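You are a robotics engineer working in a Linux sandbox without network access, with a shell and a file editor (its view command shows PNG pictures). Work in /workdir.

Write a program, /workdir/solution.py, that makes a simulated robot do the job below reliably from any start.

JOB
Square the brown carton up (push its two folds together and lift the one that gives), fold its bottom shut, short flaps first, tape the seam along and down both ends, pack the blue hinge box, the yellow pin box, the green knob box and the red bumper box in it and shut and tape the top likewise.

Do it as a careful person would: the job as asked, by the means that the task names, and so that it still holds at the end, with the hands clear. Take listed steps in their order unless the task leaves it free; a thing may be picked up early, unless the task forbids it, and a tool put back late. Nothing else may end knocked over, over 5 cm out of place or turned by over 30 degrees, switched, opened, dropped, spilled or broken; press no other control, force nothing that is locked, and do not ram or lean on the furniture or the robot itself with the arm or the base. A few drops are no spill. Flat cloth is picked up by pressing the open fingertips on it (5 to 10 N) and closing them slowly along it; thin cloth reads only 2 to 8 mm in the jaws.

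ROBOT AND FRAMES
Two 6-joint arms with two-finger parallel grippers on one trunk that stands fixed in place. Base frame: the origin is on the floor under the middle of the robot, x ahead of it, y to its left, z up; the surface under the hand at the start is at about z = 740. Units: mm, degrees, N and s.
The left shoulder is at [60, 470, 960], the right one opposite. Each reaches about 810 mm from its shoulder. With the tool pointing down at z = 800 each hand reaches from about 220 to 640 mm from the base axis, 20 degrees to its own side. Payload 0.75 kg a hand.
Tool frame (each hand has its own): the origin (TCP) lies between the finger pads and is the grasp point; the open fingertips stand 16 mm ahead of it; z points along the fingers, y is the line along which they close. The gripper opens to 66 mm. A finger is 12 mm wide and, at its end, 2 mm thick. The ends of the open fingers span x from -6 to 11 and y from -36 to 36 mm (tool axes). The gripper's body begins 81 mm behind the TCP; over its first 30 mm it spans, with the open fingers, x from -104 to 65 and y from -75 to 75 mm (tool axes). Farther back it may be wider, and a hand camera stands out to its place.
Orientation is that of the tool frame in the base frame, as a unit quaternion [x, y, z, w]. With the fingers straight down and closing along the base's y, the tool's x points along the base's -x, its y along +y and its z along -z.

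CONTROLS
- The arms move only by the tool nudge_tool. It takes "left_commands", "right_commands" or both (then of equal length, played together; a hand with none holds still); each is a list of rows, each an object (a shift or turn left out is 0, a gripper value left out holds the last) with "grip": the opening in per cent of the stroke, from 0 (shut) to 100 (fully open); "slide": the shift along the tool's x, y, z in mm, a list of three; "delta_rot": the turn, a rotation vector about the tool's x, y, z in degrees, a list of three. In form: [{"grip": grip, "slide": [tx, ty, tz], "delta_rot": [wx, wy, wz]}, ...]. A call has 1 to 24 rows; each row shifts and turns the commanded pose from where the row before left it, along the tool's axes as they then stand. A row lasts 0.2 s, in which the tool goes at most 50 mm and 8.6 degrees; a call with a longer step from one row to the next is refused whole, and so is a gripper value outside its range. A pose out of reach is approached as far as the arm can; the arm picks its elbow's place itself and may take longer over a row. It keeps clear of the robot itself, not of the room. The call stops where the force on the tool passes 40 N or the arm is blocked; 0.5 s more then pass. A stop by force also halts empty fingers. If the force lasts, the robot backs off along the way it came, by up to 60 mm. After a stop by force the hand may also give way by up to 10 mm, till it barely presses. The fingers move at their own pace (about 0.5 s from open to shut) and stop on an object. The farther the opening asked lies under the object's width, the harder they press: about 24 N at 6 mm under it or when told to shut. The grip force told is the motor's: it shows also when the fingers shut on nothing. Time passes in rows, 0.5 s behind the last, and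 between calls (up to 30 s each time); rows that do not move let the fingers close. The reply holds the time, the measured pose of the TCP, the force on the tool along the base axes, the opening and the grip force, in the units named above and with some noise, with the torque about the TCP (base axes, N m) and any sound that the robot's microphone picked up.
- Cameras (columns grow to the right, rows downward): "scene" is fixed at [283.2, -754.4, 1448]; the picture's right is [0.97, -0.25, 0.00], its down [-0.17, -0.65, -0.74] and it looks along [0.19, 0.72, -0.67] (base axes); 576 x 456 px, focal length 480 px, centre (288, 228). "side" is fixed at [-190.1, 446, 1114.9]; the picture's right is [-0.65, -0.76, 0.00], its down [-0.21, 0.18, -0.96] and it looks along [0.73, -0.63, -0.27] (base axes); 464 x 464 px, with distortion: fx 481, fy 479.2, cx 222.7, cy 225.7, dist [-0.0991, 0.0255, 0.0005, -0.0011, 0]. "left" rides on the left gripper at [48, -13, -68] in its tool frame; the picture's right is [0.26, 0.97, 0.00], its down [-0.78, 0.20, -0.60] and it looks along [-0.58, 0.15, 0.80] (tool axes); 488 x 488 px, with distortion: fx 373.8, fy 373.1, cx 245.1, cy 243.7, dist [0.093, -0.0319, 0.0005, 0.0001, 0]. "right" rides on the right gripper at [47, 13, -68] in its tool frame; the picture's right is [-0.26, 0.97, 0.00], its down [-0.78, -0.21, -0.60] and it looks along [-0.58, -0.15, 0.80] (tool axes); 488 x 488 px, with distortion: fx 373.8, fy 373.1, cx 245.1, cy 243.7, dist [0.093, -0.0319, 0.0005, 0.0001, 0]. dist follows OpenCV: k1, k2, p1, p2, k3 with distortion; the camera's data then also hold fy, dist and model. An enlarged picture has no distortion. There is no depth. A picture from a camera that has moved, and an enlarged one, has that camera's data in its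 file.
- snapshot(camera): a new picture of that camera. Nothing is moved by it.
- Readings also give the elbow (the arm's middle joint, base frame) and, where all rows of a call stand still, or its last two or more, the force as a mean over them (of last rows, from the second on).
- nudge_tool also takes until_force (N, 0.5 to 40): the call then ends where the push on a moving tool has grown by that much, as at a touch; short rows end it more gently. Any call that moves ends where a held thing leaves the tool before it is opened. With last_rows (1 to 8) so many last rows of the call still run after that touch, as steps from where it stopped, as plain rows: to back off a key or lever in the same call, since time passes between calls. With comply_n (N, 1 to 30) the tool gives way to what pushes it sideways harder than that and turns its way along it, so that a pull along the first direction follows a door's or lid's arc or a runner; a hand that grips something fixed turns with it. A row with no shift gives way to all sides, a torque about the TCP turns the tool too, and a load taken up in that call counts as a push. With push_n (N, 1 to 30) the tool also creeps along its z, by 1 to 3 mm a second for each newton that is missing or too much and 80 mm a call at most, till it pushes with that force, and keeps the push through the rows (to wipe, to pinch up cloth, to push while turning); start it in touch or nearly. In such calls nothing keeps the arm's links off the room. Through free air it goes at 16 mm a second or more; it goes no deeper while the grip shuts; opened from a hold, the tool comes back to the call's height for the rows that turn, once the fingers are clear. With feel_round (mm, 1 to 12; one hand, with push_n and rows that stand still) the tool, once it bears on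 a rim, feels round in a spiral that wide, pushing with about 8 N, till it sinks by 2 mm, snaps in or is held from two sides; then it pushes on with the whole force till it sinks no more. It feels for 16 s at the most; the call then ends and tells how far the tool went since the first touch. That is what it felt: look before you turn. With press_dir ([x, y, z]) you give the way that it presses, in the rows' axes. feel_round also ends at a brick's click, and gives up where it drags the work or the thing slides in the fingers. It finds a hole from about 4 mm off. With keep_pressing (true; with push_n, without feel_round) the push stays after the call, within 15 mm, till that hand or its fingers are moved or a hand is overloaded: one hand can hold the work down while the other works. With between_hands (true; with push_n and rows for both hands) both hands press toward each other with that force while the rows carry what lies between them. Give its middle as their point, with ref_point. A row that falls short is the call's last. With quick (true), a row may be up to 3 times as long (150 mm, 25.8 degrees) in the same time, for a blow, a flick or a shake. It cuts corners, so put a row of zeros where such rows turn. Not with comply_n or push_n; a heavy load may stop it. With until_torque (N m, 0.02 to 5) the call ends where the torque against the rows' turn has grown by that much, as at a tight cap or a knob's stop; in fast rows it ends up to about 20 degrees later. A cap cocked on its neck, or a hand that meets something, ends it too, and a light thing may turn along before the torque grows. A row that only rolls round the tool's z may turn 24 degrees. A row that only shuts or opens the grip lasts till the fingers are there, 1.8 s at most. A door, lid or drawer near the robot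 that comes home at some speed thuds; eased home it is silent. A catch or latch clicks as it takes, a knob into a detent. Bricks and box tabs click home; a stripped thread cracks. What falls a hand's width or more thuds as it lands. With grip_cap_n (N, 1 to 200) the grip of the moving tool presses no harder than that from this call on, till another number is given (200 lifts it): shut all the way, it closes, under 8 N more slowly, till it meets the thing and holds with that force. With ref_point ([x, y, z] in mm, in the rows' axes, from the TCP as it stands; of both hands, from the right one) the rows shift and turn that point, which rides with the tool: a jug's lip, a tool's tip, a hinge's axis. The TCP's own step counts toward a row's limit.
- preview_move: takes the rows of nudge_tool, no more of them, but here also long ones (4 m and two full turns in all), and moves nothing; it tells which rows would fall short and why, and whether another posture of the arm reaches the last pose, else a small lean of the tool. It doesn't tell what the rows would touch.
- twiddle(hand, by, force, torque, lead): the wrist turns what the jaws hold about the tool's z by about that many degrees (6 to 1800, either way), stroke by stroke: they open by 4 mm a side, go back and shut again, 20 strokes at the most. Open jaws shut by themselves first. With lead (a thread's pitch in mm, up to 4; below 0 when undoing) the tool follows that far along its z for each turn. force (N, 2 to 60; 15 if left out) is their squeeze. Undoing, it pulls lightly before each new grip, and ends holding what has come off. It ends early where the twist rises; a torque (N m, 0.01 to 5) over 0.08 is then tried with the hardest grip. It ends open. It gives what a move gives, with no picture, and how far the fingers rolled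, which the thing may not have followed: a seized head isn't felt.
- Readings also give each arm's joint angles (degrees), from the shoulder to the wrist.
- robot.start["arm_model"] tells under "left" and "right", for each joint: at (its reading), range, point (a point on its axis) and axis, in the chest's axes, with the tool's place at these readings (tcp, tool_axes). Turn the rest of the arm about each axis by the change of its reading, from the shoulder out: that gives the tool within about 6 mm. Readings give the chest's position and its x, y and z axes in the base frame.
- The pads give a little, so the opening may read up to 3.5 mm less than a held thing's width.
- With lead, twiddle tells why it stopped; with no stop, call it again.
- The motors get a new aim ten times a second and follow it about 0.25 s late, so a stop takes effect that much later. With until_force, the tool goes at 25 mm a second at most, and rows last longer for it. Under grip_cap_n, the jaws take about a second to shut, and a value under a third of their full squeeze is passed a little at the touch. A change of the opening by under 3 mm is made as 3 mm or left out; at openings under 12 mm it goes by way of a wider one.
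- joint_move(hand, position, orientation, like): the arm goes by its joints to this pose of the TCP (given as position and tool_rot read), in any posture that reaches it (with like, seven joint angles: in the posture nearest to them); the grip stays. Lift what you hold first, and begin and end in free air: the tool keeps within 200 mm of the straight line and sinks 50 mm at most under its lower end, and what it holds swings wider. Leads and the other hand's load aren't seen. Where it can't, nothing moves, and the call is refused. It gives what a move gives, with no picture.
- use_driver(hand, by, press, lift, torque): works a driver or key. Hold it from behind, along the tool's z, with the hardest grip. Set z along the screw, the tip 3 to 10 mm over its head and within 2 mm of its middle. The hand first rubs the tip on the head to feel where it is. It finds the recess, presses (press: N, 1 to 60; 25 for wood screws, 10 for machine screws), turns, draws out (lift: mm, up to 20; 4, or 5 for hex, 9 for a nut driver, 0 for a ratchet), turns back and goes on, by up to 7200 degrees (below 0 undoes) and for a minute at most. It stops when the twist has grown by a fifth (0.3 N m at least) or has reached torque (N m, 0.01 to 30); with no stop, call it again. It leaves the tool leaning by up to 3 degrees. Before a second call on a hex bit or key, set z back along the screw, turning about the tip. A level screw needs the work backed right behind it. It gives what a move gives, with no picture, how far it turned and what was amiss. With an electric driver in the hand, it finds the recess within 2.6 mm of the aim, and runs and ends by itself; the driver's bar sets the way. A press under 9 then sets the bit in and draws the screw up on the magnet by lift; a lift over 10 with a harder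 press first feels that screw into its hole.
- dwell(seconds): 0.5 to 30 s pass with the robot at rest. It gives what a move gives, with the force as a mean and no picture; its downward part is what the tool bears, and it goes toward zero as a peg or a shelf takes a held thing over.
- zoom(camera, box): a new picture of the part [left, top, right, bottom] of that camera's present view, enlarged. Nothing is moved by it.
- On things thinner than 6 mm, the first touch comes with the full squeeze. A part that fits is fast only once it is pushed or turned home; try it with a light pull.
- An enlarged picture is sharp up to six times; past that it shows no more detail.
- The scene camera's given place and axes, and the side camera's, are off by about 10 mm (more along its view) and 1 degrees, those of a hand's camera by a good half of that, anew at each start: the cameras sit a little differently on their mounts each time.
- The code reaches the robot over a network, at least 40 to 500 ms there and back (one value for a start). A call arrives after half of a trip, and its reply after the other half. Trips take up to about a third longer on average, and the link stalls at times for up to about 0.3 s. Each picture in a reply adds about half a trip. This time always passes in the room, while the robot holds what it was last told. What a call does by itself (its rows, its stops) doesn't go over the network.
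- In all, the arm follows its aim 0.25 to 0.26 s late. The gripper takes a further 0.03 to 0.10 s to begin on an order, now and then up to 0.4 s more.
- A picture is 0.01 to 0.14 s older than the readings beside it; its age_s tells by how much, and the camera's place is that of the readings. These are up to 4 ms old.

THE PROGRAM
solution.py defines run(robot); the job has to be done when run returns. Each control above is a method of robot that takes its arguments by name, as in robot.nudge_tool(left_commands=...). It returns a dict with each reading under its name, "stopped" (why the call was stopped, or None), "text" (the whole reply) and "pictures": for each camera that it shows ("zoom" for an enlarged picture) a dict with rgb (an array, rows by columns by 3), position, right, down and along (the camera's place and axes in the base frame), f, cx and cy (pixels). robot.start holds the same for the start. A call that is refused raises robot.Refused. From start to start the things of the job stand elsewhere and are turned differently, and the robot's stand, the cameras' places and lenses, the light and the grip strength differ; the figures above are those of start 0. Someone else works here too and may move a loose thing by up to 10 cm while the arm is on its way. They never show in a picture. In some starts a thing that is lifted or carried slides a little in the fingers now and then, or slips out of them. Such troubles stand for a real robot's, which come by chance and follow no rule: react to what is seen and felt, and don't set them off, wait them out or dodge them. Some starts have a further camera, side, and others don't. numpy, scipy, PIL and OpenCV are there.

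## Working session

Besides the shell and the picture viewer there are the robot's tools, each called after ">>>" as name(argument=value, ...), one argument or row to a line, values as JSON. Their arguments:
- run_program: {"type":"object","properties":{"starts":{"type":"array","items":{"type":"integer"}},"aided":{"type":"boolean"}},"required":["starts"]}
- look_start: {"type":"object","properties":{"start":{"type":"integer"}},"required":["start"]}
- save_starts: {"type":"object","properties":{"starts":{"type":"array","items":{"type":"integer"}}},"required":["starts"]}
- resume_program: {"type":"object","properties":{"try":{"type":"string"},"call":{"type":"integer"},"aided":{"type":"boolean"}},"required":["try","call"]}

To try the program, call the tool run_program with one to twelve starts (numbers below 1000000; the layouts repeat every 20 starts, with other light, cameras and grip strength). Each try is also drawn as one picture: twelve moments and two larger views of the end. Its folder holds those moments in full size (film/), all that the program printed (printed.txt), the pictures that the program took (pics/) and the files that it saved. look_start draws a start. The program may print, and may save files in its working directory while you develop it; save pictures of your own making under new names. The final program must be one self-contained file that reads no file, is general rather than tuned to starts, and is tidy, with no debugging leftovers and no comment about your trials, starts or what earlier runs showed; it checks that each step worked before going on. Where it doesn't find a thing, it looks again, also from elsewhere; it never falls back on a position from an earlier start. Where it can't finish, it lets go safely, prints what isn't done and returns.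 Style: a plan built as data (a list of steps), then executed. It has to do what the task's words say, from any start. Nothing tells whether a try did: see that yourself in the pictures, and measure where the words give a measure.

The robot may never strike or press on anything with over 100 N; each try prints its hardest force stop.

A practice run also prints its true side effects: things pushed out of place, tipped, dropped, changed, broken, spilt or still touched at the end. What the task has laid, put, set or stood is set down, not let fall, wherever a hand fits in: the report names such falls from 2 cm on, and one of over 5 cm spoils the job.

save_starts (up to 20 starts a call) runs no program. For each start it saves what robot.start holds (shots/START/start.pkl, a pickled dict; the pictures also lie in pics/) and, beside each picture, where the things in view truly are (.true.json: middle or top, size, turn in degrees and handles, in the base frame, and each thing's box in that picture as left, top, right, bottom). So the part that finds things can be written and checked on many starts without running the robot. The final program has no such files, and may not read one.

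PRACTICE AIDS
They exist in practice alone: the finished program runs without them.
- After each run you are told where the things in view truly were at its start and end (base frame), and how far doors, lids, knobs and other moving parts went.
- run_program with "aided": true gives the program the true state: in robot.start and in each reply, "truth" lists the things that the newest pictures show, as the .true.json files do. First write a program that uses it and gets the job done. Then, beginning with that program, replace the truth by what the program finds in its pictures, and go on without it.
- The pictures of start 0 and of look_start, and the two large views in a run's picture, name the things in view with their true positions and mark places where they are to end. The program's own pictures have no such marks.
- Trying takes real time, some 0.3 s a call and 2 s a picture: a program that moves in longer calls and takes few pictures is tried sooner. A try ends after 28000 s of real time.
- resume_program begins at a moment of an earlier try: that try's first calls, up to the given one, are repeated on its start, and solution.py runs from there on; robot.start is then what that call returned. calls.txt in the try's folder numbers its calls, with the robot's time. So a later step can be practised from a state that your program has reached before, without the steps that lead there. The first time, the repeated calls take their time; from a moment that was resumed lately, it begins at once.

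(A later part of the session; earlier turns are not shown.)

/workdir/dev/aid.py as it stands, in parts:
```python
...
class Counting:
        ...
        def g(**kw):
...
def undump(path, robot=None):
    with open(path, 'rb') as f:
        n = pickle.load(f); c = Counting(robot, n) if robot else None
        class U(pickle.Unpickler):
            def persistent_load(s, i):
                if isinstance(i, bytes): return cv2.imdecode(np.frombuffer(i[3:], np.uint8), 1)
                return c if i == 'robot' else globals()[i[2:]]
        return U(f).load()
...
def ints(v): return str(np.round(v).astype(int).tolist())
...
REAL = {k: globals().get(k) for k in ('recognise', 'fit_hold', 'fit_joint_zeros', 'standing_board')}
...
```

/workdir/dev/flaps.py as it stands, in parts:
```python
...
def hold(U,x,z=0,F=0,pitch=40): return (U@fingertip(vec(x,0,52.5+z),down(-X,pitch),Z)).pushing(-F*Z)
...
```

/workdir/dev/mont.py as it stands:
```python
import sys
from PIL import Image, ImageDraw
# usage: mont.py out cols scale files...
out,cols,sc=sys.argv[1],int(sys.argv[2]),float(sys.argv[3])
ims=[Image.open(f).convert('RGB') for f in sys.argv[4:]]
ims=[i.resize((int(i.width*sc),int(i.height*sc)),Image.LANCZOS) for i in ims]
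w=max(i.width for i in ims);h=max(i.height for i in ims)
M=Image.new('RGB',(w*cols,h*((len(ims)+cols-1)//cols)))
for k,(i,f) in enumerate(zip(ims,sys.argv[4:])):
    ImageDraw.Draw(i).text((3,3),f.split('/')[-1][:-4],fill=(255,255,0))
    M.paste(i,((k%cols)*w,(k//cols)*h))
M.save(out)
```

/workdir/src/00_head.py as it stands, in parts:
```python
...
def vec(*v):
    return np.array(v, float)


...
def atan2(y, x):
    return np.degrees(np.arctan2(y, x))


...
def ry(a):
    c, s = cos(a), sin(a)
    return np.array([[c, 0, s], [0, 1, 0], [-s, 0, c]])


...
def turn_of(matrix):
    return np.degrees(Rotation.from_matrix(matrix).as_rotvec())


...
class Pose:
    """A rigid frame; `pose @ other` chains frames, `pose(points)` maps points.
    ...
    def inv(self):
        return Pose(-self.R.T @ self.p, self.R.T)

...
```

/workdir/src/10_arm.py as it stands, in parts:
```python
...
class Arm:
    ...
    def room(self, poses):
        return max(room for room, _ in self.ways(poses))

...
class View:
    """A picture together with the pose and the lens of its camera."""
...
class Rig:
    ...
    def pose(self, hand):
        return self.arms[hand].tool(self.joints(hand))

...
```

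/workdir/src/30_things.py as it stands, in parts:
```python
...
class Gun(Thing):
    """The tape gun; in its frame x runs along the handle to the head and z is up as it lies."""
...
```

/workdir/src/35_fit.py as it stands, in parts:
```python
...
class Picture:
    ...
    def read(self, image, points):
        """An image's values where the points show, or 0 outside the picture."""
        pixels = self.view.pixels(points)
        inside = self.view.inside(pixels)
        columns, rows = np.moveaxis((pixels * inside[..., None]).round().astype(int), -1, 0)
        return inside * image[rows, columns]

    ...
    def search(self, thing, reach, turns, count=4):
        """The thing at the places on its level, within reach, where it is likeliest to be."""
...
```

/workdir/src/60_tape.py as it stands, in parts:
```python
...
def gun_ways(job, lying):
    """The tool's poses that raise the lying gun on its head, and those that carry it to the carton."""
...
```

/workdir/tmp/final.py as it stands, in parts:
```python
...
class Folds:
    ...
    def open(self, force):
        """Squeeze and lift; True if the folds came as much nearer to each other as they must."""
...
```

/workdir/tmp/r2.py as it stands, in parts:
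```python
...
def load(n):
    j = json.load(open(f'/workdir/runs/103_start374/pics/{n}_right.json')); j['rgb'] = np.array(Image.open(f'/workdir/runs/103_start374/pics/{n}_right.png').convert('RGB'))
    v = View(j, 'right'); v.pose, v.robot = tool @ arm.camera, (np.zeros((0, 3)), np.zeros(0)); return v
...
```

```bash
cd /workdir && sed -n 1,210p src/40_see.py | cut -c1-170
```

```text
# ---------------------------------------------------------------- looking

def viewpoints(rig, hand, points, distance, but):
    """Postures from which a hand's camera has a free view of these points, the handiest first."""
    arm, target, postures, costs = rig.arms[hand], points.mean(0), [], []
    for bearing, slope, roll in product(range(0, 360, 30), (50, 65, 80), range(0, 360, 45)):
        along = -rz(bearing) @ ry(-slope) @ X
        camera = Pose(target - distance * along, axes(along, y=-Z) @ rz(roll) @ rx(-9))
        for room, q in arm.ways([camera @ arm.camera.inv()]):
            if room > 8 and abs(q[4]) > 15:
                postures.append(q)
                costs.append(np.abs(q - rig.joints(hand)) @ (2, 1, 1, 0.5, 0.5, 0.4) + 3 * abs(slope - 65))
    found, solids, other = [], rig.solids(but), rig.balls(OTHER[hand])
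    for q, cost, room in zip(postures, costs, rig.clearance(hand, postures) if postures else []):
        if room > 35:
            eye = (arm.tool(q) @ arm.camera).p
            found.append((cost + 1000 * (behind_balls(eye, points, *other) | behind(eye, points, solids)).mean(), q))
    return [q for _, q in sorted(found, key=lambda pair: pair[0])]


def look_at(rig, hand, points, eyes, but=(), distance=280):
    """A picture of these points, taken well away from the `eyes` so far, or None if there is no such place."""
    distance = max(distance, 2.1 * np.linalg.norm(points - points.mean(0), axis=1).max())
    if rig.width(hand) < 60:
        rig.grip(hand, 66)
    for q in viewpoints(rig, hand, points, distance, but):
        eye = (rig.arms[hand].tool(q) @ rig.arms[hand].camera).p
        if all(norm(eye - other) > distance / 3 for other in eyes):
            eyes.append(eye)
            rig.go(hand, q)
            rig.wait()
            return Picture(rig.look(hand))
    return None


def recognise(picture, thing, around=None, to_beat=0.0):
    """Update a thing from a picture; it is sought near where it was, or widely around a spot.

    Returns how well it fits there, or 0 if it is not seen.
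    """
    if around is None:
        fits = [picture.locate(side, 114, range(-30, 31, 5)) for side in thing.sides()]
    else:
        shift = np.r_[(around - thing.pose.p)[:2], 0, 0, 0, 0]
        fits = [picture.locate(side.moved(shift), 240, thing.turns) for side in thing.sides()]
    found = max(fits, key=lambda fit: picture.quality(fit) + 0.02 * (fit is fits[0]))
    quality, (table, half) = picture.quality(found), FURNITURE["table"].solids()[0]
    overhang = (np.abs(corners(found.solids()) - table.p) - half)[:, :2].max(0)
    if quality < max(thing.plain, to_beat) or around is not None and (overhang > (70, 0)).any():
        return 0.0
    vars(thing).update(vars(found))
    thing.rest()
    return quality


def find(job, things, hands=HANDS):
    """Look over the table, part by part and from new sides each round, till all these things are seen."""
    rig, seen = job.rig, dict.fromkeys(things, 0.0)
    parts = [(hand, vec(450, y, TABLE), []) for hand, y in (("left", 130), ("right", -220), ("right", -560))]
    for _ in range(3):
        for hand, spot, eyes in parts:
            doubtful = [thing for thing in things if seen[thing] < thing.sure]
            picture = doubtful and hand in hands and look_at(rig, hand, spot + CORNERS * (160, 160, 0), eyes)
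            if picture:
                for thing in doubtful:
                    seen[thing] = recognise(picture, thing, spot, seen[thing]) or seen[thing]
                # The gun's red handle looks much like a box.
                seen.update({box: 0.0 for box in things if isinstance(box, Box) and job.gun.covers(box.pose.p)})
                if hand == "left":
                    rig.park(hand)
        if all(seen.values()):
            return
    raise Failed(f"the {min(seen, key=seen.get).name} is nowhere to be seen")


def see(job, thing, hand="right"):
    """Look at a thing till a picture bears out what is known of it; returns its pose."""
    eyes = []
    for attempt in range(5):
        expected = corners(thing.solids())
        picture = look_at(job.rig, hand, expected, eyes, but=(thing.name,))
        if picture and recognise(picture, thing):
            if np.linalg.norm(corners(thing.solids()) - expected, axis=-1).max() < 35:
                return thing.pose
        elif attempt == 2:
            find(job, [thing], [h for h in HANDS if h == hand or job.rig.parked(h)])
            eyes = []
    raise Failed(f"the {thing.name} is not to be seen as it should be")


def glance(job, thing, hand):
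    """Look at a thing from close by, where the hand is; True if it is still about where it was."""
    picture = Picture(job.rig.look(hand))
    starts = [thing.moved(np.r_[shift, 0, 0, 0]) for shift in [0 * X, *CORNERS * (4, 4, 6)]]
    found = picture.polish(max((picture.fit(start) for start in starts), key=picture.quality))
    if picture.quality(found) < thing.plain or max(found.pose.gap(thing.pose)) > 14:
        return False
    thing.pose = Pose(found.pose.p, rz(found.pose.yaw - thing.pose.yaw) @ thing.pose.R)
    return True


def take(job, hand, thing, choose, opening, squeeze):
    """Grip a thing from above, with a last look on the way down, since it may have been moved meanwhile.

    `choose()` gives the tool's pose on the thing and the poses that are to follow; its last answer is returned.
    """
    rig = job.rig
    for _ in range(5):
        see(job, thing, hand)
        grasp, onward = choose()
        rig.grip(hand, opening, grip_cap_n=200)
        up = axes((thing.pose @ grasp).R[:, 1], x=Z)[:, 0]   # square to the line along which the fingers close
        rig.travel(hand, thing.pose @ grasp + 90 * up, thing.pose @ grasp, *onward)
        rig.move(hand, thing.pose @ grasp + 45 * up, step=20)
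        rig.settle([hand], 1.2)
        rig.wait()
        if glance(job, thing, hand):
            rig.move(hand, thing.pose @ grasp + 30 * up, thing.pose @ grasp, step=10)
            note(job, "at the thing")
            if abs(rig.grip(hand, 0, grip_cap_n=squeeze) - thing.breadth) < thing.leeway:
                note(job, f"gripped {rig.width(hand):.1f}")
                rig.blocks.pop(thing.name, None)
                return grasp, onward
            note(job, f"not gripped {rig.width(hand):.1f}")
            rig.grip(hand, opening, grip_cap_n=200)
        rig.move(hand, rig.aimed(hand) + 70 * up, step=20)
    raise Failed(f"the {hand} hand does not get hold of the {thing.name}")


def cant(turns):
    """By how many degrees a gun with these axes is rolled from lying flat or standing on edge, as it mostly does."""
    return (atan2(turns[..., 2, 1], turns[..., 2, 2]) + 45) % 90 - 45


def gun_guesses(pictures, around):
    """Poses near a spot in which the gun best covers what has its colours in all these pictures."""
    def glow(kind, points):
        return np.mean([picture.read(picture.glow[kind], points) for picture in pictures], 0)

    grid = np.mgrid[-300:301:8, -300:301:8, 10:330:8].reshape(3, -1).T + at_level(around, TABLE)
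    votes, random = glow(0, grid).astype(float) ** 6 + 1e-12, np.random.default_rng(0)
    butts, turns = random.choice(grid, 6000, p=votes / votes.sum()), Rotation.random(6000, 0).as_matrix()
    for size in np.geomspace(14, 2, 12):
        red, beside, tape = [butts[:, None] + np.einsum("nij,mj->nmi", turns, points - Gun.BUTT)
                             for points in (LooseGun.RED, LooseGun.BESIDE, LooseGun.TAPE)]
        merit = (glow(0, red) + glow(1, red)).mean(1) / 2 - glow(0, beside).mean(1) + glow(1, tape).mean(1)
        sunk = np.hstack([red, tape])[..., 2].min(1) < TABLE - 8
        best = np.argsort(sunk + np.abs(cant(turns)) / 200 - merit)[:1000]
        marks = np.hstack([red[best, 0], tape[best, 0], tape[best, 12], tape[best, -1]])
        best = best[~np.triu(cdist(marks, marks) < 4 * size + 10, 1).any(0)][:40]   # of like ones only the first
        poses = [Pose(butts[i], turns[i]) for i in best[:8]]
        best = np.repeat(best, 60)
        noise = size * random.normal(size=(len(best), 6)) * (0.7, 0.7, 0.7, 2, 0.7, 0.7)
        noise[::60] = 0
        butts = butts[best] + noise[:, :3]
        turns = turns[best] @ Rotation.from_rotvec(noise[:, 3:], degrees=True).as_matrix()
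    # Colours say little about the roll round the handle, so the likely ones are all tried.
    poses += [pose @ Pose(R=rx(angle - cant(pose.R))) for pose in poses[:4] for angle in range(0, 360, 90)]
    return [LooseGun(pose @ Pose(-Gun.BUTT)) for pose in poses]


def find_fallen_gun(job):
    """Look from several sides till a close view bears out how the gun lies."""
    def quality(guess):
        return np.mean([picture.quality(guess) for picture in pictures]) - abs(cant(guess.pose.R)) / 300

    for spot in (job.gun.pose.p, job.gun_home.p, job.carton.pose.p):
        points, eyes, pictures, gun = at_level(spot, TABLE + 40) + CORNERS * (170, 170, 0), [], [], None
        for _ in range(6):
            picture = look_at(job.rig, "right", points, eyes, but=(Gun.name,))
            if not picture:
                break
            pictures = [picture, *pictures[:3]]
            if len(pictures) >= 3:
                was, guesses = gun, gun_guesses(pictures, spot) + [gun] * bool(gun)
                gun = max((picture.fit(guess, (20, 12, 6, 3), pictures[1:]) for guess in guesses), key=quality)
                note(job, f"loose {quality(gun):.2f} {picture.quality(gun):.2f} {gun.pose.p} {gun.pose.R[:, 2]}")
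                if was and max(gun.pose.gap(was.pose)) < 20 and min(quality(gun), picture.quality(gun)) > gun.plain:
                    gun.fallen = False
                    return gun
                if quality(gun) > gun.plain / 2:
                    points = corners(gun.solids())
    raise Failed("the fallen tape gun is nowhere to be seen")


def table_height(spots):
    """The level at which most of the spots on the table lie."""
    levels = spots[(np.abs(spots - (600, -230, TABLE)) < (330, 550, 12)).all(1), 2]
    if len(levels) < 20:
        return TABLE
    near = np.abs(levels - levels[:, None]) < 1.5
    return levels[near[near.sum(1).argmax()]].mean()


def standing_board(spots):
    """The room that the instruction board takes, from the spots that were matched above the table."""
    spots = spots[(spots[:, 2] > TABLE + 70) & (np.abs(spots - (700, -230, 900)) < (400, 600, 250)).all(1)]
    if len(spots) < 30:
        return Thing(Pose())
    for _ in range(5):
        middle, (_, _, R) = spots.mean(0), np.linalg.svd(spots - spots.mean(0), full_matrices=False)
        off = np.abs((spots - middle) @ R[2])
        spots = spots[off < max(8, 2 * off.mean())]
    R = axes(R[2], x=-Z)
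    low, high = np.percentile((spots - middle) @ R, (0.5, 99.5), axis=0)
    return Thing(Pose(middle, R), cuboid(low - (35, 35, 6), high + (130, 35, 6)))
```

```bash
cd /workdir && ls runs/*/*.ck 2>/dev/null | sed 's/.*runs\///' | awk -F/ '{a[$1]=a[$1]" "$2} END{for(k in a) print k, a[k]}' | sort -n | tail -12 | cut -c1-260; cat tmp/p6.py; cat dev/b.sh; sed -n '157,215p' dev/aid.py | cut -c1-220
```

```text
104_start605  01.ck 02.ck 03.ck 04.ck 05.ck 06.ck 07.ck 08.ck 09.ck 10.ck 11.ck 12.ck 13.ck 14.ck 15.ck 16.ck 17.ck 18.ck 19.ck 20.ck 21.ck 22.ck 23.ck 24.ck 25.ck 26.ck 27.ck 28.ck 29.ck 30.ck 31.ck 32.ck 33.ck 34.ck 35.ck 36.ck 37.ck
104_start626  01.ck 02.ck 03.ck 04.ck 05.ck 06.ck 07.ck 08.ck 09.ck 10.ck 11.ck 12.ck 13.ck 14.ck 15.ck 16.ck 17.ck 18.ck 19.ck 20.ck 21.ck 22.ck 23.ck 24.ck 25.ck 26.ck 27.ck 28.ck 29.ck 30.ck 31.ck 32.ck 33.ck 34.ck 35.ck 36.ck 37.ck
107_start374  09.ck 10.ck 11.ck 12.ck 13.ck 14.ck 15.ck 16.ck f262.ck
108_start374  09.ck f266.ck f305.ck f340.ck f375.ck f410.ck
115_start941  01.ck 02.ck
116_start941  03.ck 04.ck 05.ck 06.ck 07.ck 08.ck 09.ck 10.ck 11.ck 12.ck 13.ck 14.ck 15.ck 16.ck 17.ck 18.ck 19.ck 20.ck 21.ck 22.ck 23.ck 24.ck f576.ck
117_start10  01.ck 02.ck 03.ck
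117_start16  01.ck 02.ck 03.ck
117_start19  01.ck 02.ck 03.ck
117_start563  01.ck 02.ck 03.ck
117_start605  01.ck 02.ck 03.ck
117_start941  01.ck 02.ck 03.ck
# drop drill: let the gun fall at places on its way, and recover
def gun_truth(job):
    t = things(job).get('red tape gun'); return f"true {t['centre']} yaw{t['yaw']} tilt{t['tilt']} h{t['handles'][0]}" if t else 'true ?'
_ffg = find_fallen_gun
def find_fallen_gun(job):
    look = job.rig.look
    def looking(h):
        v = look(h); record(job, 'loose', v); return v
    job.rig.look = looking; job.rig.__class__.__getstate__ = lambda s: {k: v for k, v in vars(s).items() if k != 'look'}
    try: g = _ffg(job)
    finally: del job.rig.look; say(gun_truth(job))
    say(f'FOUND {ints(g.pose.p)} u{ints(100 * g.pose.R[:, 0])} w{ints(100 * g.pose.R[:, 2])}'); return g
def true_pose(job, thing, old=true_pose): return None if isinstance(thing, LooseGun) else old(job, thing)
def let_fall(job, where):
    rig = job.rig
    if where[0] == 'w':
        rising, carried = gun_ways(job, job.gun_home); way = [*rising, rising[-1] + 15 * Z, *carried]
        if where[1] < len(way) - 1: rig.move('right', *way[-2:where[1] - 1:-1], step=25, swing=6)
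    if where[0] == 't':
        rig.move('right', roll(job, -175, 50, CLIMB), roll(job, where[1], 50, 0), step=20)
    rig.grip('right', 36); rig.wait(1.5); rig.grip('right', 0); say(f'DROP {where} #{rig.robot.n} {gun_truth(job)}')
    _let_go(job)
def drill(job, wheres):
    for where in wheres:
        for again in range(3):
            try:
                if not job.hold:
                    hold_flaps(job); take_gun(job)
                break
            except Failed as why:
                say(f'FAILED #{job.rig.robot.n} {why}', True); _let_go(job)
        else: raise Enough
        say(f'IN HAND #{job.rig.robot.n}')
        if where: let_fall(job, where)
    put_gun_back(job); check_gun(job); raise Enough
def adopt(job, robot):
    rig = job.rig; rig.reply = robot.start
    for h in HANDS: rig.take_over(h)
    rig.robot.n = 263
    if rig.width('right') < 10: _let_go(job)
    try: drill(job, DROPS)
    except Enough: pass
    globals()['LAST'] = 0
#!/bin/bash
# dev/b.sh "RESUME=..;LAST=..;TRUTH=.." [extra files]  -> solution.py (dev build)
cd /workdir; S="$1"; shift
{ cat src/*.py dev/aid.py "$@"; echo "RESUME=None; LAST=99; PICTURES=True; TRUTH=('things','carton','gun','box','hold')"; echo "$S"; } > solution.py
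python3 -m pyflakes solution.py 2>/dev/null | grep -v "redefinition\|imported but" | head; python3 -c "compile(open('solution.py').read(),'s','exec')"
class Enough(Exception): pass
_run, _let_go, _PLAN = run, let_go, PLAN
def let_go(job):
    say(f'#{job.rig.robot.n} let go'); note(job, 'failed')
    if not DRY: dump(f'f{job.rig.robot.n}.ck', job, (job, NOW[0], 'fail'))
    if DRY or len(FAILS) > MAXFAIL: raise Enough
    _let_go(job); note(job, 'let go done')
NOW = [0]; FAILS = []; MAXFAIL = 3
def run(robot):
    global PLAN, Job
    first, failed = 0, ()
    if RESUME:
        job, first, *failed = undump(f'/workdir/runs/{RESUME}.ck', robot); job.rig.robot.truth = job.rig.reply.get('truth')
        if DRY: dry.rig = job.rig
    else: job = Job(Counting(robot))
    JOB[:] = [job]
    exec(globals().get('PATCH', ''))
    first = globals().get('FIRST', first); skip = [first]
    def wrapped(i, what, step):
        def f(job, *arguments):
            if i < skip[0]: return
            skip[0] = 0; NOW[0] = i
            if failed: failed.clear(); raise Failed('resumed')
            if i >= LAST: raise Enough
            say(f'== {i} {what}'); t = time.time(); job.rig.robot.peak = 0
            try: step(job, *arguments)
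            except Failed as why:
                FAILS.append(i); say(f'FAILED {i} {what} at #{job.rig.robot.n}: {why}')
                if DRY: print('FAILED', i, what, why)
                raise
            if DRY: return dry_tell(job, f'{i} {what}')
            job.rig.wait(); dump(f'{i + 1:02d}.ck', job, (job, i + 1))
            say(f'-- {i + 1:02d}.ck call {job.rig.robot.n} {time.time() - t:.0f}s peak{job.rig.robot.peak:.0f} {show_state(job)}')
        return f
    count = iter(range(999)); PLAN = [[(what, wrapped(next(count), what, step), *a) for what, step, *a in stage] for stage in _PLAN]
    cls = Job
    class Job_:
        def __new__(c, robot): globals()['Job'] = cls; return job
    Job = Job_
    try: _run(robot)
    except Enough: pass
    print('end', job.rig.robot.n, show_state(job))
if DRY:
    _see_roller = see_roller
    def see_roller(job):
        r = _see_roller(job)
        return vec(135, 0, r[2] - 15) if job.rig.push['right'] @ job.carton.pose.R[:, 0] < -3 else r
```

```bash
cd /workdir && cat > tmp/q5.py <<'E'
exec(open('/workdir/dev/off.py').read())
import json
job,_=undump('/workdir/runs/104_start605/10.ck')
rig=job.rig
print('home',job.gun_home.p,job.gun_home.yaw,'carton',job.carton.pose.p,job.carton.pose.yaw)
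job.hold=Gun.GRASP.inv()
for n in (252,255,259,264,268,277,279,282,286,287,288):
    f=f'/workdir/runs/118_start1172/pics/{n}_right'
    j=json.load(open(f+'.json')); j['rgb']=np.array(Image.open(f+'.png').convert('RGB'))
    v=View(j,'right'); H=REAL['fit_hold'](job,v); g=job.hold.inv()
    print(n,None if H is None else turn_of(H.R.T@Gun.GRASP.R.T),'hold',ints(g.p),'phi',round(atan2(-g.R[2,2],g.R[0,2])))
E
python3 tmp/q5.py; python3 dev/mont.py tmp/a.png 3 1.0 runs/118_start1172/pics/{264,268,277,279,286,293}_right.png
```

```text
home [ 469.6 -569.   769. ] -0.06354397881919645 carton [ 376.8 -196.4  876.1] 128.0821625902217
252 [-0.5 -0.3 -0.5] hold [-34, -15, -2] phi 45
255 None hold [-34, -15, -2] phi 45
259 [-1.9  3.2  2. ] hold [-28, -15, 12] phi 48
264 [ -3.4   5.1 -11.4] hold [-28, -15, 12] phi 48
268 None hold [-28, -15, 12] phi 48
277 [ 2.6 18.5  3.2] hold [-26, -15, 13] phi 64
279 [-0.8 25.1  1.9] hold [-27, -15, 18] phi 70
282 [-1.8 29.9 -0.9] hold [-28, -15, 21] phi 75
286 [-1.4 30.5 -0.7] hold [-28, -15, 21] phi 76
287 [-1.5 30.4 -0.7] hold [-28, -15, 21] phi 75
288 [-1.5 30.4 -0.7] hold [-28, -15, 21] phi 75
```

```bash
cd /workdir && nproc && sed -n 1,138p src/10_arm.py | grep -n "def room" -B22 -A14 | cut -c1-150; cat > tmp/q6.py <<'E'
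exec(open('/workdir/dev/off.py').read())
job,_=undump('/workdir/runs/104_start605/10.ck')
rig=job.rig; arm=rig.arms['right']
homes=[]
for f in sorted(glob.glob('/workdir/runs/10[0-4]_start*/10.ck')):
    j,_=undump(f); homes.append(j.gun_home); print(f[-22:],j.gun_home.p,round(j.gun_home.yaw))
for pivot in (-30,-20,-10,0,10,20,30,40):
    job.hold=(Pose(Gun.GRASP.p+vec(6,0,14))@Pose(R=ry(pivot)@Gun.GRASP.R)).inv(); g=job.hold.inv()
    out=[]
    for h in homes[:14]:
        r,c=gun_ways(job,h); out.append(round(arm.room(r+c)))
    print(pivot,round(atan2(-g.R[2,2],g.R[0,2])),out)
E
python3 tmp/q6.py; grep -n "gun" runs/118_start1172/../118_start1172/printed.txt | head -1; ls shots 2>/dev/null | tr '\n' ' '
```

```text
2
91-        if near is None:
92-            return both[0]
93-        return near + min((wrap(q - near) for q in both), key=lambda dq: np.abs(dq).sum())
94-
95-    def ways(self, poses):
96-        """For both postures of the wrist: the margin left on a way through these poses, and the first angles.
97-
98-        A straight wrist counts as a limit, too.
99-        """
100-        first = self.joints(poses[0])
101-        if first is None:
102-            return [(-99.0, None)]
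103-        ways = []
104-        for start in (wrap(first), wrap(first * (1, 1, 1, 1, -1, 1) + (0, 0, 0, 180, 0, 180))):
105-            q, room = start, self.margin(start)
106-            for a, b in zip(poses, poses[1:]):
107-                for share in np.linspace(0, 1, 2 + int(a.gap(b)[1] / 8 + a.gap(b)[0] / 50))[1:]:
108-                    q = self.joints(a.toward(b, share), q)
109-                    room = min(room, self.margin(q), 99 if q is None else abs(q[4]))
110-            ways.append((room, start))
111-        return ways
112-
113:    def room(self, poses):
114-        return max(room for room, _ in self.ways(poses))
115-
116-    def posture(self, poses, near):
117-        """Joint angles for the first of these poses from which the arm can go through them all."""
118-        ways = [(min(room, 8) - np.abs(q - near).sum() / 200, q) for room, q in self.ways(poses) if room > 1.5]
119-        if not ways:
120-            raise Failed(f"the {self.name} hand cannot reach {poses[0].p.round()}")
121-        return max(ways, key=lambda way: way[0])[1]
122-
123-    def margin(self, q):
124-        """Degrees left to the nearest limit of a joint's reading, or to its stop, for true joint angles."""
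125-        if q is None:
126-            return -99.0
127-        return min((q - self.LOW - np.maximum(self.zero, -4)).min(), (self.HIGH + np.minimum(self.zero, 4) - q).min())
/runs/101_start0/10.ck [ 466.5 -568.4  769. ] 18
uns/104_start374/10.ck [ 467.9 -556.7  769. ] 12
uns/104_start416/10.ck [ 463.2 -576.7  769. ] 8
uns/104_start521/10.ck [ 482.7 -543.5  769. ] 4
uns/104_start542/10.ck [ 468.  -586.4  769. ] 1
uns/104_start563/10.ck [ 484.1 -572.1  769. ] 9
uns/104_start584/10.ck [ 471.2 -546.7  769. ] -1
uns/104_start605/10.ck [ 469.6 -569.   769. ] 0
uns/104_start626/10.ck [ 462.8 -539.7  769. ] 4
-30 15 [26, 25, 25, 24, 25, 26, 18, 24, 24]
-20 25 [33, 33, 33, 24, 29, 33, 16, 23, 25]
-10 35 [39, 38, 38, 25, 31, 36, 17, 24, 25]
0 45 [26, 25, 25, 23, 24, 25, 21, 23, 24]
10 55 [10, 11, 11, 11, 11, 11, 11, 11, 11]
20 65 [-9, -3, -3, -4, -4, -3, -5, -4, -4]
30 75 [-14, -8, -7, -3, -3, -7, -3, -3, -3]
40 85 [-18, -13, -12, -5, -8, -11, -3, -5, -5]
2:Could not take the tape gun: the right hand cannot reach [ 664. -466.  853.].
0 1 10 11 12 13 14 15 16 17 18 19 2 3 4 5 6 7 8 9 
```

View /workdir/tmp/a.png

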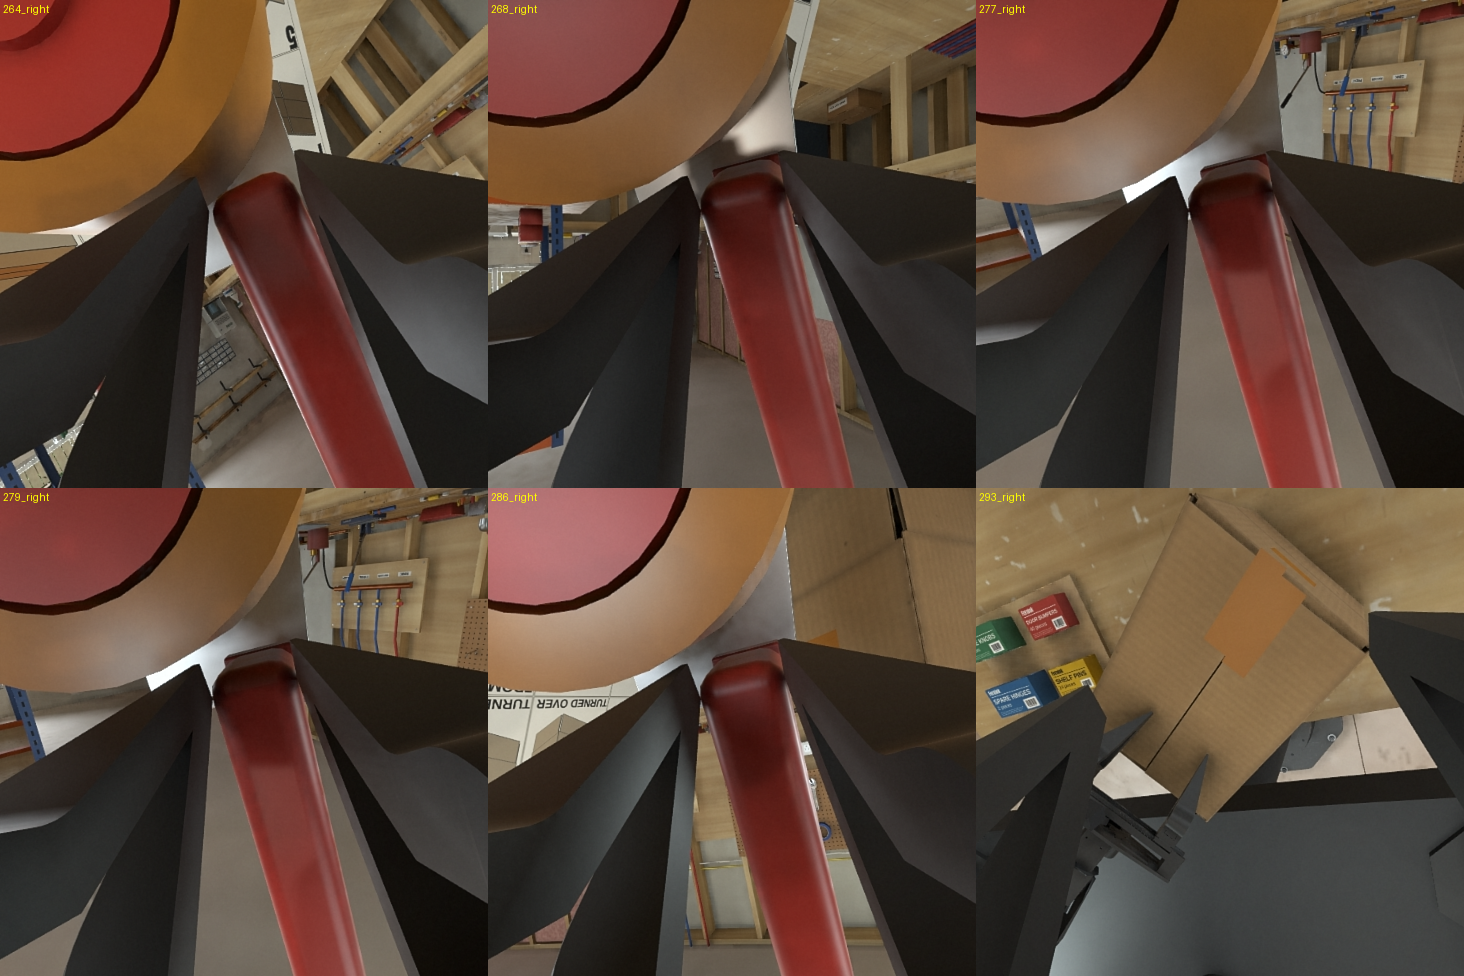

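```bash
cd /workdir && cat > tmp/q7.py <<'E'
import glob,re
for f in sorted(glob.glob('/workdir/runs/*/notes.txt'),key=lambda f:int(f.split('/')[-2].split('_')[0])):
    if int(f.split('/')[-2].split('_')[0])<70: continue
    S=[];cur=None
    for l in open(f):
        if l.startswith('==') and 'take the tape gun' in l: cur=[];S.append(cur)
        m=re.search(r'hold\[(-?\d+),(-?\d+),(-?\d+)\] phi(-?\d+)',l)
        if m and cur is not None: cur.append(tuple(map(int,m.groups())))
        if l.startswith('FAILED') and cur is not None and ('tape' in l): cur.append(l.strip()[7:70])
    for c in S:
        h=[x for x in c if not isinstance(x,str)]
        if len(h)>=3:
            big=max(abs(x[2]-h[0][2]) for x in h)>5 or max(abs(x[0]-h[0][0]) for x in h)>7 or max(abs(x[3]-45) for x in h)>9
            print(f.split('/')[-2], *( [h[0],h[1],h[2],h[len(h)//2],h[-1],[x for x in c if isinstance(x,str)]] if big else ['.']), end='\n' if big else ' ')
E
python3 tmp/q7.py | sed 's/, /,/g' | sed -E 's/[0-9]+_start[0-9]+ \. /./g' | cut -c1-260
```

```text
079_start5 (-67,-21,21,45) (-47,-22,-1,45) (-39,-13,0,45) (-39,-13,0,45) (-37,-15,8,46) []
.088_start0 (-42,-15,2,44) (-42,-15,2,46) (-42,-15,2,46) (-45,-15,1,49) (-56,-15,0,47) []
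088_start0 (-39,-15,2,44) (-39,-15,2,45) (-39,-15,2,45) (-42,-15,1,45) (-48,-15,0,42) []
088_start3 (-41,-15,-3,48) (-41,-15,-3,46) (-48,-15,-2,43) (-52,-15,-2,42) (-52,-15,-3,41) ["11 tape the bottom's seam at #267: the roller leaves the seam"]
.......089_start4 (-40,-15,0,44) (-42,-15,-1,40) (-42,-15,-1,40) (-46,-15,-4,38) (-49,-15,-5,39) []
092_start15 (-42,-15,-1,45) (-43,-15,3,49) (-44,-15,4,48) (-48,-15,3,52) (-52,-15,2,51) []
.092_start4 (-41,-15,-4,45) (-41,-15,-3,45) (-41,-15,-3,45) (-46,-15,-5,45) (-50,-15,-7,42) []
092_start4 (-43,-15,-4,45) (-43,-15,-3,46) (-43,-15,-3,45) (-47,-15,-5,45) (-51,-15,-7,41) []
092_start9 (-43,-15,-1,46) (-44,-15,1,50) (-43,-15,0,47) (-47,-15,1,48) (-54,-15,-1,47) []
.092_start9 (-40,-15,0,45) (-39,-15,1,46) (-40,-15,1,47) (-43,-15,0,47) (-49,-15,1,47) ["33 tape the top's last end at #813: the roller has missed the l"]
.......093_start1 (-38,-15,-2,45) (-38,-15,2,48) (-38,-15,1,48) (-41,-15,3,49) (-50,-15,1,49) []
093_start16 (-40,-15,-1,45) (-46,-15,3,51) (-47,-15,5,51) (-52,-15,5,51) (-54,-15,3,53) []
....093_start7 (-38,-15,1,45) (-38,-15,1,47) (-38,-15,1,47) (-41,-15,0,47) (-52,-15,-1,47) []
093_start6 (-36,-15,2,45) (-36,-15,2,47) (-36,-15,2,46) (-46,-15,2,46) (-51,-15,1,44) []
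.093_start12 (-37,-15,0,45) (-37,-15,0,46) (-37,-15,0,46) (-41,-15,-2,46) (-51,-15,-3,45) []
...093_start9 (-40,-15,-2,45) (-40,-15,-1,52) (-40,-15,-1,47) (-44,-15,-1,47) (-50,-15,-2,47) []
.093_start11 (-39,-15,2,45) (-39,-15,3,47) (-39,-15,2,47) (-41,-15,2,48) (-50,-15,2,47) []
.094_start18 (-38,-15,0,45) (-39,-15,4,47) (-39,-15,4,47) (-41,-15,4,49) (-43,-15,3,50) []
094_start17 (-39,-15,1,44) (-39,-15,2,47) (-42,-15,2,46) (-46,-15,1,46) (-50,-15,-1,42) []
...094_start0 (-38,-15,1,45) (-38,-15,0,47) (-38,-15,1,47) (-42,-15,0,49) (-51,-15,-2,49) []
094_start0 (-39,-15,0,45) (-41,-15,4,47) (-41,-15,4,47) (-45,-15,3,49) (-48,-15,2,50) []
.........099_start122 (-39,-15,-1,45) (-40,-15,2,47) (-40,-15,3,47) (-44,-15,1,49) (-51,-15,1,50) []
.101_start0 (-39,-15,0,45) (-38,-15,0,48) (-45,-15,1,47) (-49,-15,1,49) (-52,-15,-2,49) []
....104_start605 (-42,-15,-2,44) (-41,-15,-2,46) (-41,-15,-2,46) (-49,-15,-2,46) (-51,-15,-3,45) []
..104_start521 (-38,-15,-2,45) (-37,-15,4,49) (-37,-15,4,49) (-40,-15,4,50) (-48,-15,5,50) []
......104_start374 (-43,-15,-4,44) (-43,-15,-4,46) (-49,-15,-4,44) (-52,-15,-5,43) (-59,-15,-6,40) []
.....
```

```bash
cd /workdir && cat > tmp/q8.py <<'E'
import os; os.environ['OMP_NUM_THREADS']='1'; os.environ['OPENBLAS_NUM_THREADS']='1'
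exec(open('/workdir/dev/off.py').read())
import json
job,_=undump('/workdir/runs/104_start605/10.ck')
def held(rgb):
    p=rgb[400:470,290:340].reshape(-1,3).astype(float).mean(0); q=rgb[20:60,20:100].reshape(-1,3).astype(float).mean(0)
    l=rgb[420:470,150:190].astype(float).mean()
    return p[0]>1.7*p[1] and q[0]>1.3*q[1] and l<70
for d in sorted(glob.glob('/workdir/runs/11[01348]_start*')+glob.glob('/workdir/runs/112_start*')):
    P=sorted(glob.glob(d+'/pics/*_right.png'),key=lambda f:int(os.path.basename(f).split('_')[0]))
    S=[];cur=None
    for f in P:
        if held(np.array(Image.open(f).convert('RGB'))):
            if cur is None: cur=[];S.append(cur)
            cur.append(f)
        else: cur=None
    for c in S:
        if len(c)<3: continue
        job.hold=Gun.GRASP.inv(); out=[]
        for f in (c[0],c[2],c[-1]):
            j=json.load(open(f[:-3]+'json')); j['rgb']=np.array(Image.open(f).convert('RGB'))
            H=REAL['fit_hold'](job,View(j,'right')); g=job.hold.inv()
            out.append(os.path.basename(f)[:-10]+':'+('None' if H is None else f'{g.p[0]:.0f},{g.p[2]:.0f},{atan2(-g.R[2,2],g.R[0,2]):.0f}'))
        print(os.path.basename(d),len(c),*out,flush=True)
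E
nohup python3 tmp/q8.py > tmp/q8.txt 2>&1 &
sleep 100; cat tmp/q8.txt
```

```text
113_start647 8 280:-35,12,48 290:-38,12,47 310:-37,12,48
113_start647 7 746:-37,9,48 758:-39,9,49 777:-39,9,49
113_start710 8 268:-40,11,49 278:-44,10,54 300:-44,10,54
113_start710 9 697:-37,7,48 709:-44,6,50 729:-44,7,51
113_start731 7 275:-34,3,47 288:-36,3,46 304:-36,3,46
113_start731 7 699:-34,1,46 709:-37,0,47 725:-37,0,47
113_start773 4 267:-36,10,46 274:-36,10,47 282:-36,10,47
113_start773 5 696:-38,10,46 702:-43,11,48 713:-46,10,49
113_start773 3 720:-46,10,50 729:-46,9,50 729:-46,9,50
113_start794 14 267:-42,-0,45 273:-40,4,48 315:None
113_start794 13 695:-42,-0,45 701:-42,-0,45 743:None
113_start836 8 281:-43,10,48 294:-47,8,51 314:-47,8,52
113_start836 6 768:-42,4,45 776:-46,3,46 793:-46,3,46
114_start1004 8 280:-37,8,46 293:-39,9,46 312:-39,9,46
114_start1004 8 741:-39,10,47 753:-42,10,48 776:-42,10,48
114_start1025 9 268:-42,-0,45 274:-42,-0,45 307:-33,7,47
114_start1025 3 315:-42,-0,45 323:-42,-0,45 323:-42,-0,45
114_start1025 4 709:None 716:None 724:-29,9,49
114_start1025 4 732:-34,8,48 741:-33,8,48 743:-34,8,48
114_start857 8 278:-38,21,50 287:-41,19,53 310:-41,20,54
114_start857 10 720:-37,15,46 726:-37,15,48 760:-40,14,48
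114_start878 10 266:-35,4,45 273:-35,4,45 306:-36,3,47
```

```bash
cd /workdir && pkill -f tmp/q8.py; cat src/65_pack.py; grep -n "ck call" runs/104_start605/notes.txt | sed -n '8,16p' | cut -c1-60
```

```text
# ---------------------------------------------------------------- packing

RELAYS = [vec(x, y, 0) for y in (-55, -66, -44, -77, -33) for x in (222, 210)]   # beside the carton's left end


def box_grasp(box, camera, lean):
    return fingertip((box.size[2] - 17) * Z, ry(lean) @ -Z, camera * X)


def box_way(job, hand, box, heading, lift, way, grasps):
    """The handiest grasp on a box, and the tool's poses that lift the box and take it along this way."""
    if box.pose.R[:, 0] @ heading < 0:
        box.pose = box.pose @ Pose(R=rz(180))
    ways = [(grasp, [pose @ grasp for pose in (box.pose, box.pose + lift * Z, *way)]) for grasp in grasps]
    return max(ways, key=lambda way: min(20, job.rig.arms[hand].room(way[1])))


def way_to_relay(job, box):
    """To a spot that both hands reach well, about midway between the table's edge and the boxes' board."""
    there, but, ways = copy(box), (box.name, "table"), []
    for relay in RELAYS:
        there.pose = spot = Pose(at_level(job.carton.pose(relay), TABLE - 1), job.carton.pose.R)
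        grasp, way = box_way(job, "left", box, Y, 65, [spot + 75 * Z, spot + 20 * Z, spot],
                             [box_grasp(box, 1, lean) for lean in (15, 25, 35)])
        ease = min(job.rig.ease("left", way[::-1], but), job.rig.ease("right", way_into_carton(job, there)[1], but))
        ways.append((min(ease, 12) - abs(spot.p[0] - 298) / 4, grasp, way))
    return max(ways, key=lambda way: way[0])[1:]


def way_into_carton(job, box):
    (x, y), carton = box.seat, job.carton.pose
    tilt, floor = 14 * np.sign(y), Carton.FLOOR - 1.5   # tilted, the hand clears the long flaps
    way = [carton @ Pose((x, y * share, floor + up + box.breadth / 2 * abs(sin(tilt * share))), rx(tilt * share))
           for up, share in ((208, 0), (123, 0), (65, 0), (47, 1), (0, 1))]
    return box_way(job, "right", box, carton.R[:, 0], 215, way, [box_grasp(box, -1, -11 * np.sign(x))])


def move_box(job, hand, box, find_way, paces):
    """Grip a box and take it along its way; if the hand is held up, it puts the box back. Returns the way."""
    rig = job.rig
    grasp, way = take(job, hand, box, lambda: find_way(job, box), min(66, box.breadth + 18), 14)
    way[0] = box.pose @ grasp
    try:
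        for reached, (pose, step) in enumerate(zip(way[1:], paces)):
            rig.move(hand, pose, step=step, swing=4 + step / 12)
            if rig.width(hand) < box.breadth - 8:
                raise Failed(f"the {box.name} has slipped out")
            if step > paces[min(reached + 1, len(paces) - 1)]:
                rig.settle([hand], 1.5)
        note(job, "set down")
    except Failed:
        if rig.width(hand) > box.breadth - 8:
            rig.move(hand, *way[reached::-1], step=15, swing=5)
        else:
            box.fallen = True
        raise
    finally:
        box.pose, rig.blocks[box.name] = rig.pose(hand) @ grasp.inv(), box
        box.rest()
        rig.grip(hand, box.breadth + 8, grip_cap_n=200)
    return way


def packed(job, box):
    """Whether the box, if it was last had over the carton, shows in it from above."""
    rig, pose = job.rig, job.carton.pose
    if (np.abs(pose.inv()(box.pose.p)[:2]) > (Carton.END + 40, Carton.FLANK + 40)).any():
        return False
    rig.blocks.pop(box.name, None)
    inside = pose(list(product(range(-112, 113, 5), range(-77, 78, 5), [Carton.FLOOR + box.size[2]])))
    for x in (-62, -35):
        rig.travel("right", pose @ fingertip(vec(x, 0, Carton.RIM + 40), ry(11) @ -Z, -X))
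        rig.wait()
        area = 25 * Picture(rig.look("right")).painted(inside, box.tint).sum()
        note(job, f"out {area / box.size[0] / box.size[1]:.2f}")
        if area > box.size[0] * box.size[1] / 4:
            return True
    return False


def look_at_boxes(job):
    """See if they have been moved since they were found; one that does not show is sought when its turn comes."""
    spot = at_level(np.mean([job.carton.pose(RELAYS[0]), *[box.pose.p for box in job.boxes.values()]], 0), TABLE)
    picture = look_at(job.rig, "left", spot + CORNERS * (160, 160, 0), [])
    for box in job.boxes.values() if picture else ():
        recognise(picture, box, spot)
    job.rig.park("left")


def clear_relay(job, box):
    """A box that lies where this one is to be handed over has to be packed before it."""
    (grasp, way), there, middle = way_to_relay(job, box), copy(box), job.carton.pose(RELAYS[0])
    there.pose = way[-1] @ grasp.inv()
    for other in job.boxes.values():
        nearer = norm(other.pose.p - middle) < norm(box.pose.p - middle)
        if nearer and other.name in job.rig.blocks and there.gap(other) < 15:
            pack_box(job, other.name)


def pack_box(job, name):
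    """The right hand packs a box; the left one first brings it nearer if need be."""
    rig, box = job.rig, job.boxes[name]
    if packed(job, box):
        return
    if rig.arms["right"].room(way_into_carton(job, box)[1]) < 8:
        clear_relay(job, box)
        way = move_box(job, "left", box, way_to_relay, (25, 25, 25, 6))
        rig.move("left", way[-1] + 80 * Z, step=25)
        rig.park("left")
    way = move_box(job, "right", box, way_into_carton, (35, 35, 35, 10, 10, 10))
    rig.move("right", *way[:1:-1], step=15, swing=5)
    if not packed(job, box):
        raise Failed(f"the {name} does not show in the carton")
66:-- 08.ck call 220 55s peak25 [381,-192,876] yaw128 k2 u[9
68:-- 09.ck call 221 1s peak22 [381,-192,876] yaw128 k2 u[90
76:-- 10.ck call 244 60s peak22 [381,-192,876] yaw128 k2 u[9
83:-- 11.ck call 255 30s peak31 [381,-191,876] yaw128 k2 u[9
95:-- 12.ck call 274 53s peak29 [381,-191,876] yaw128 k2 u[9
104:-- 13.ck call 286 51s peak27 [383,-190,876] yaw128 k2 u[
108:-- 14.ck call 297 40s peak13 [383,-190,876] yaw128 k2 u[
116:-- 15.ck call 307 17s peak13 [383,-191,876] yaw128 k2 u[
120:-- 16.ck call 311 5s peak14 [382,-191,876] yaw128 k2 u[9
```

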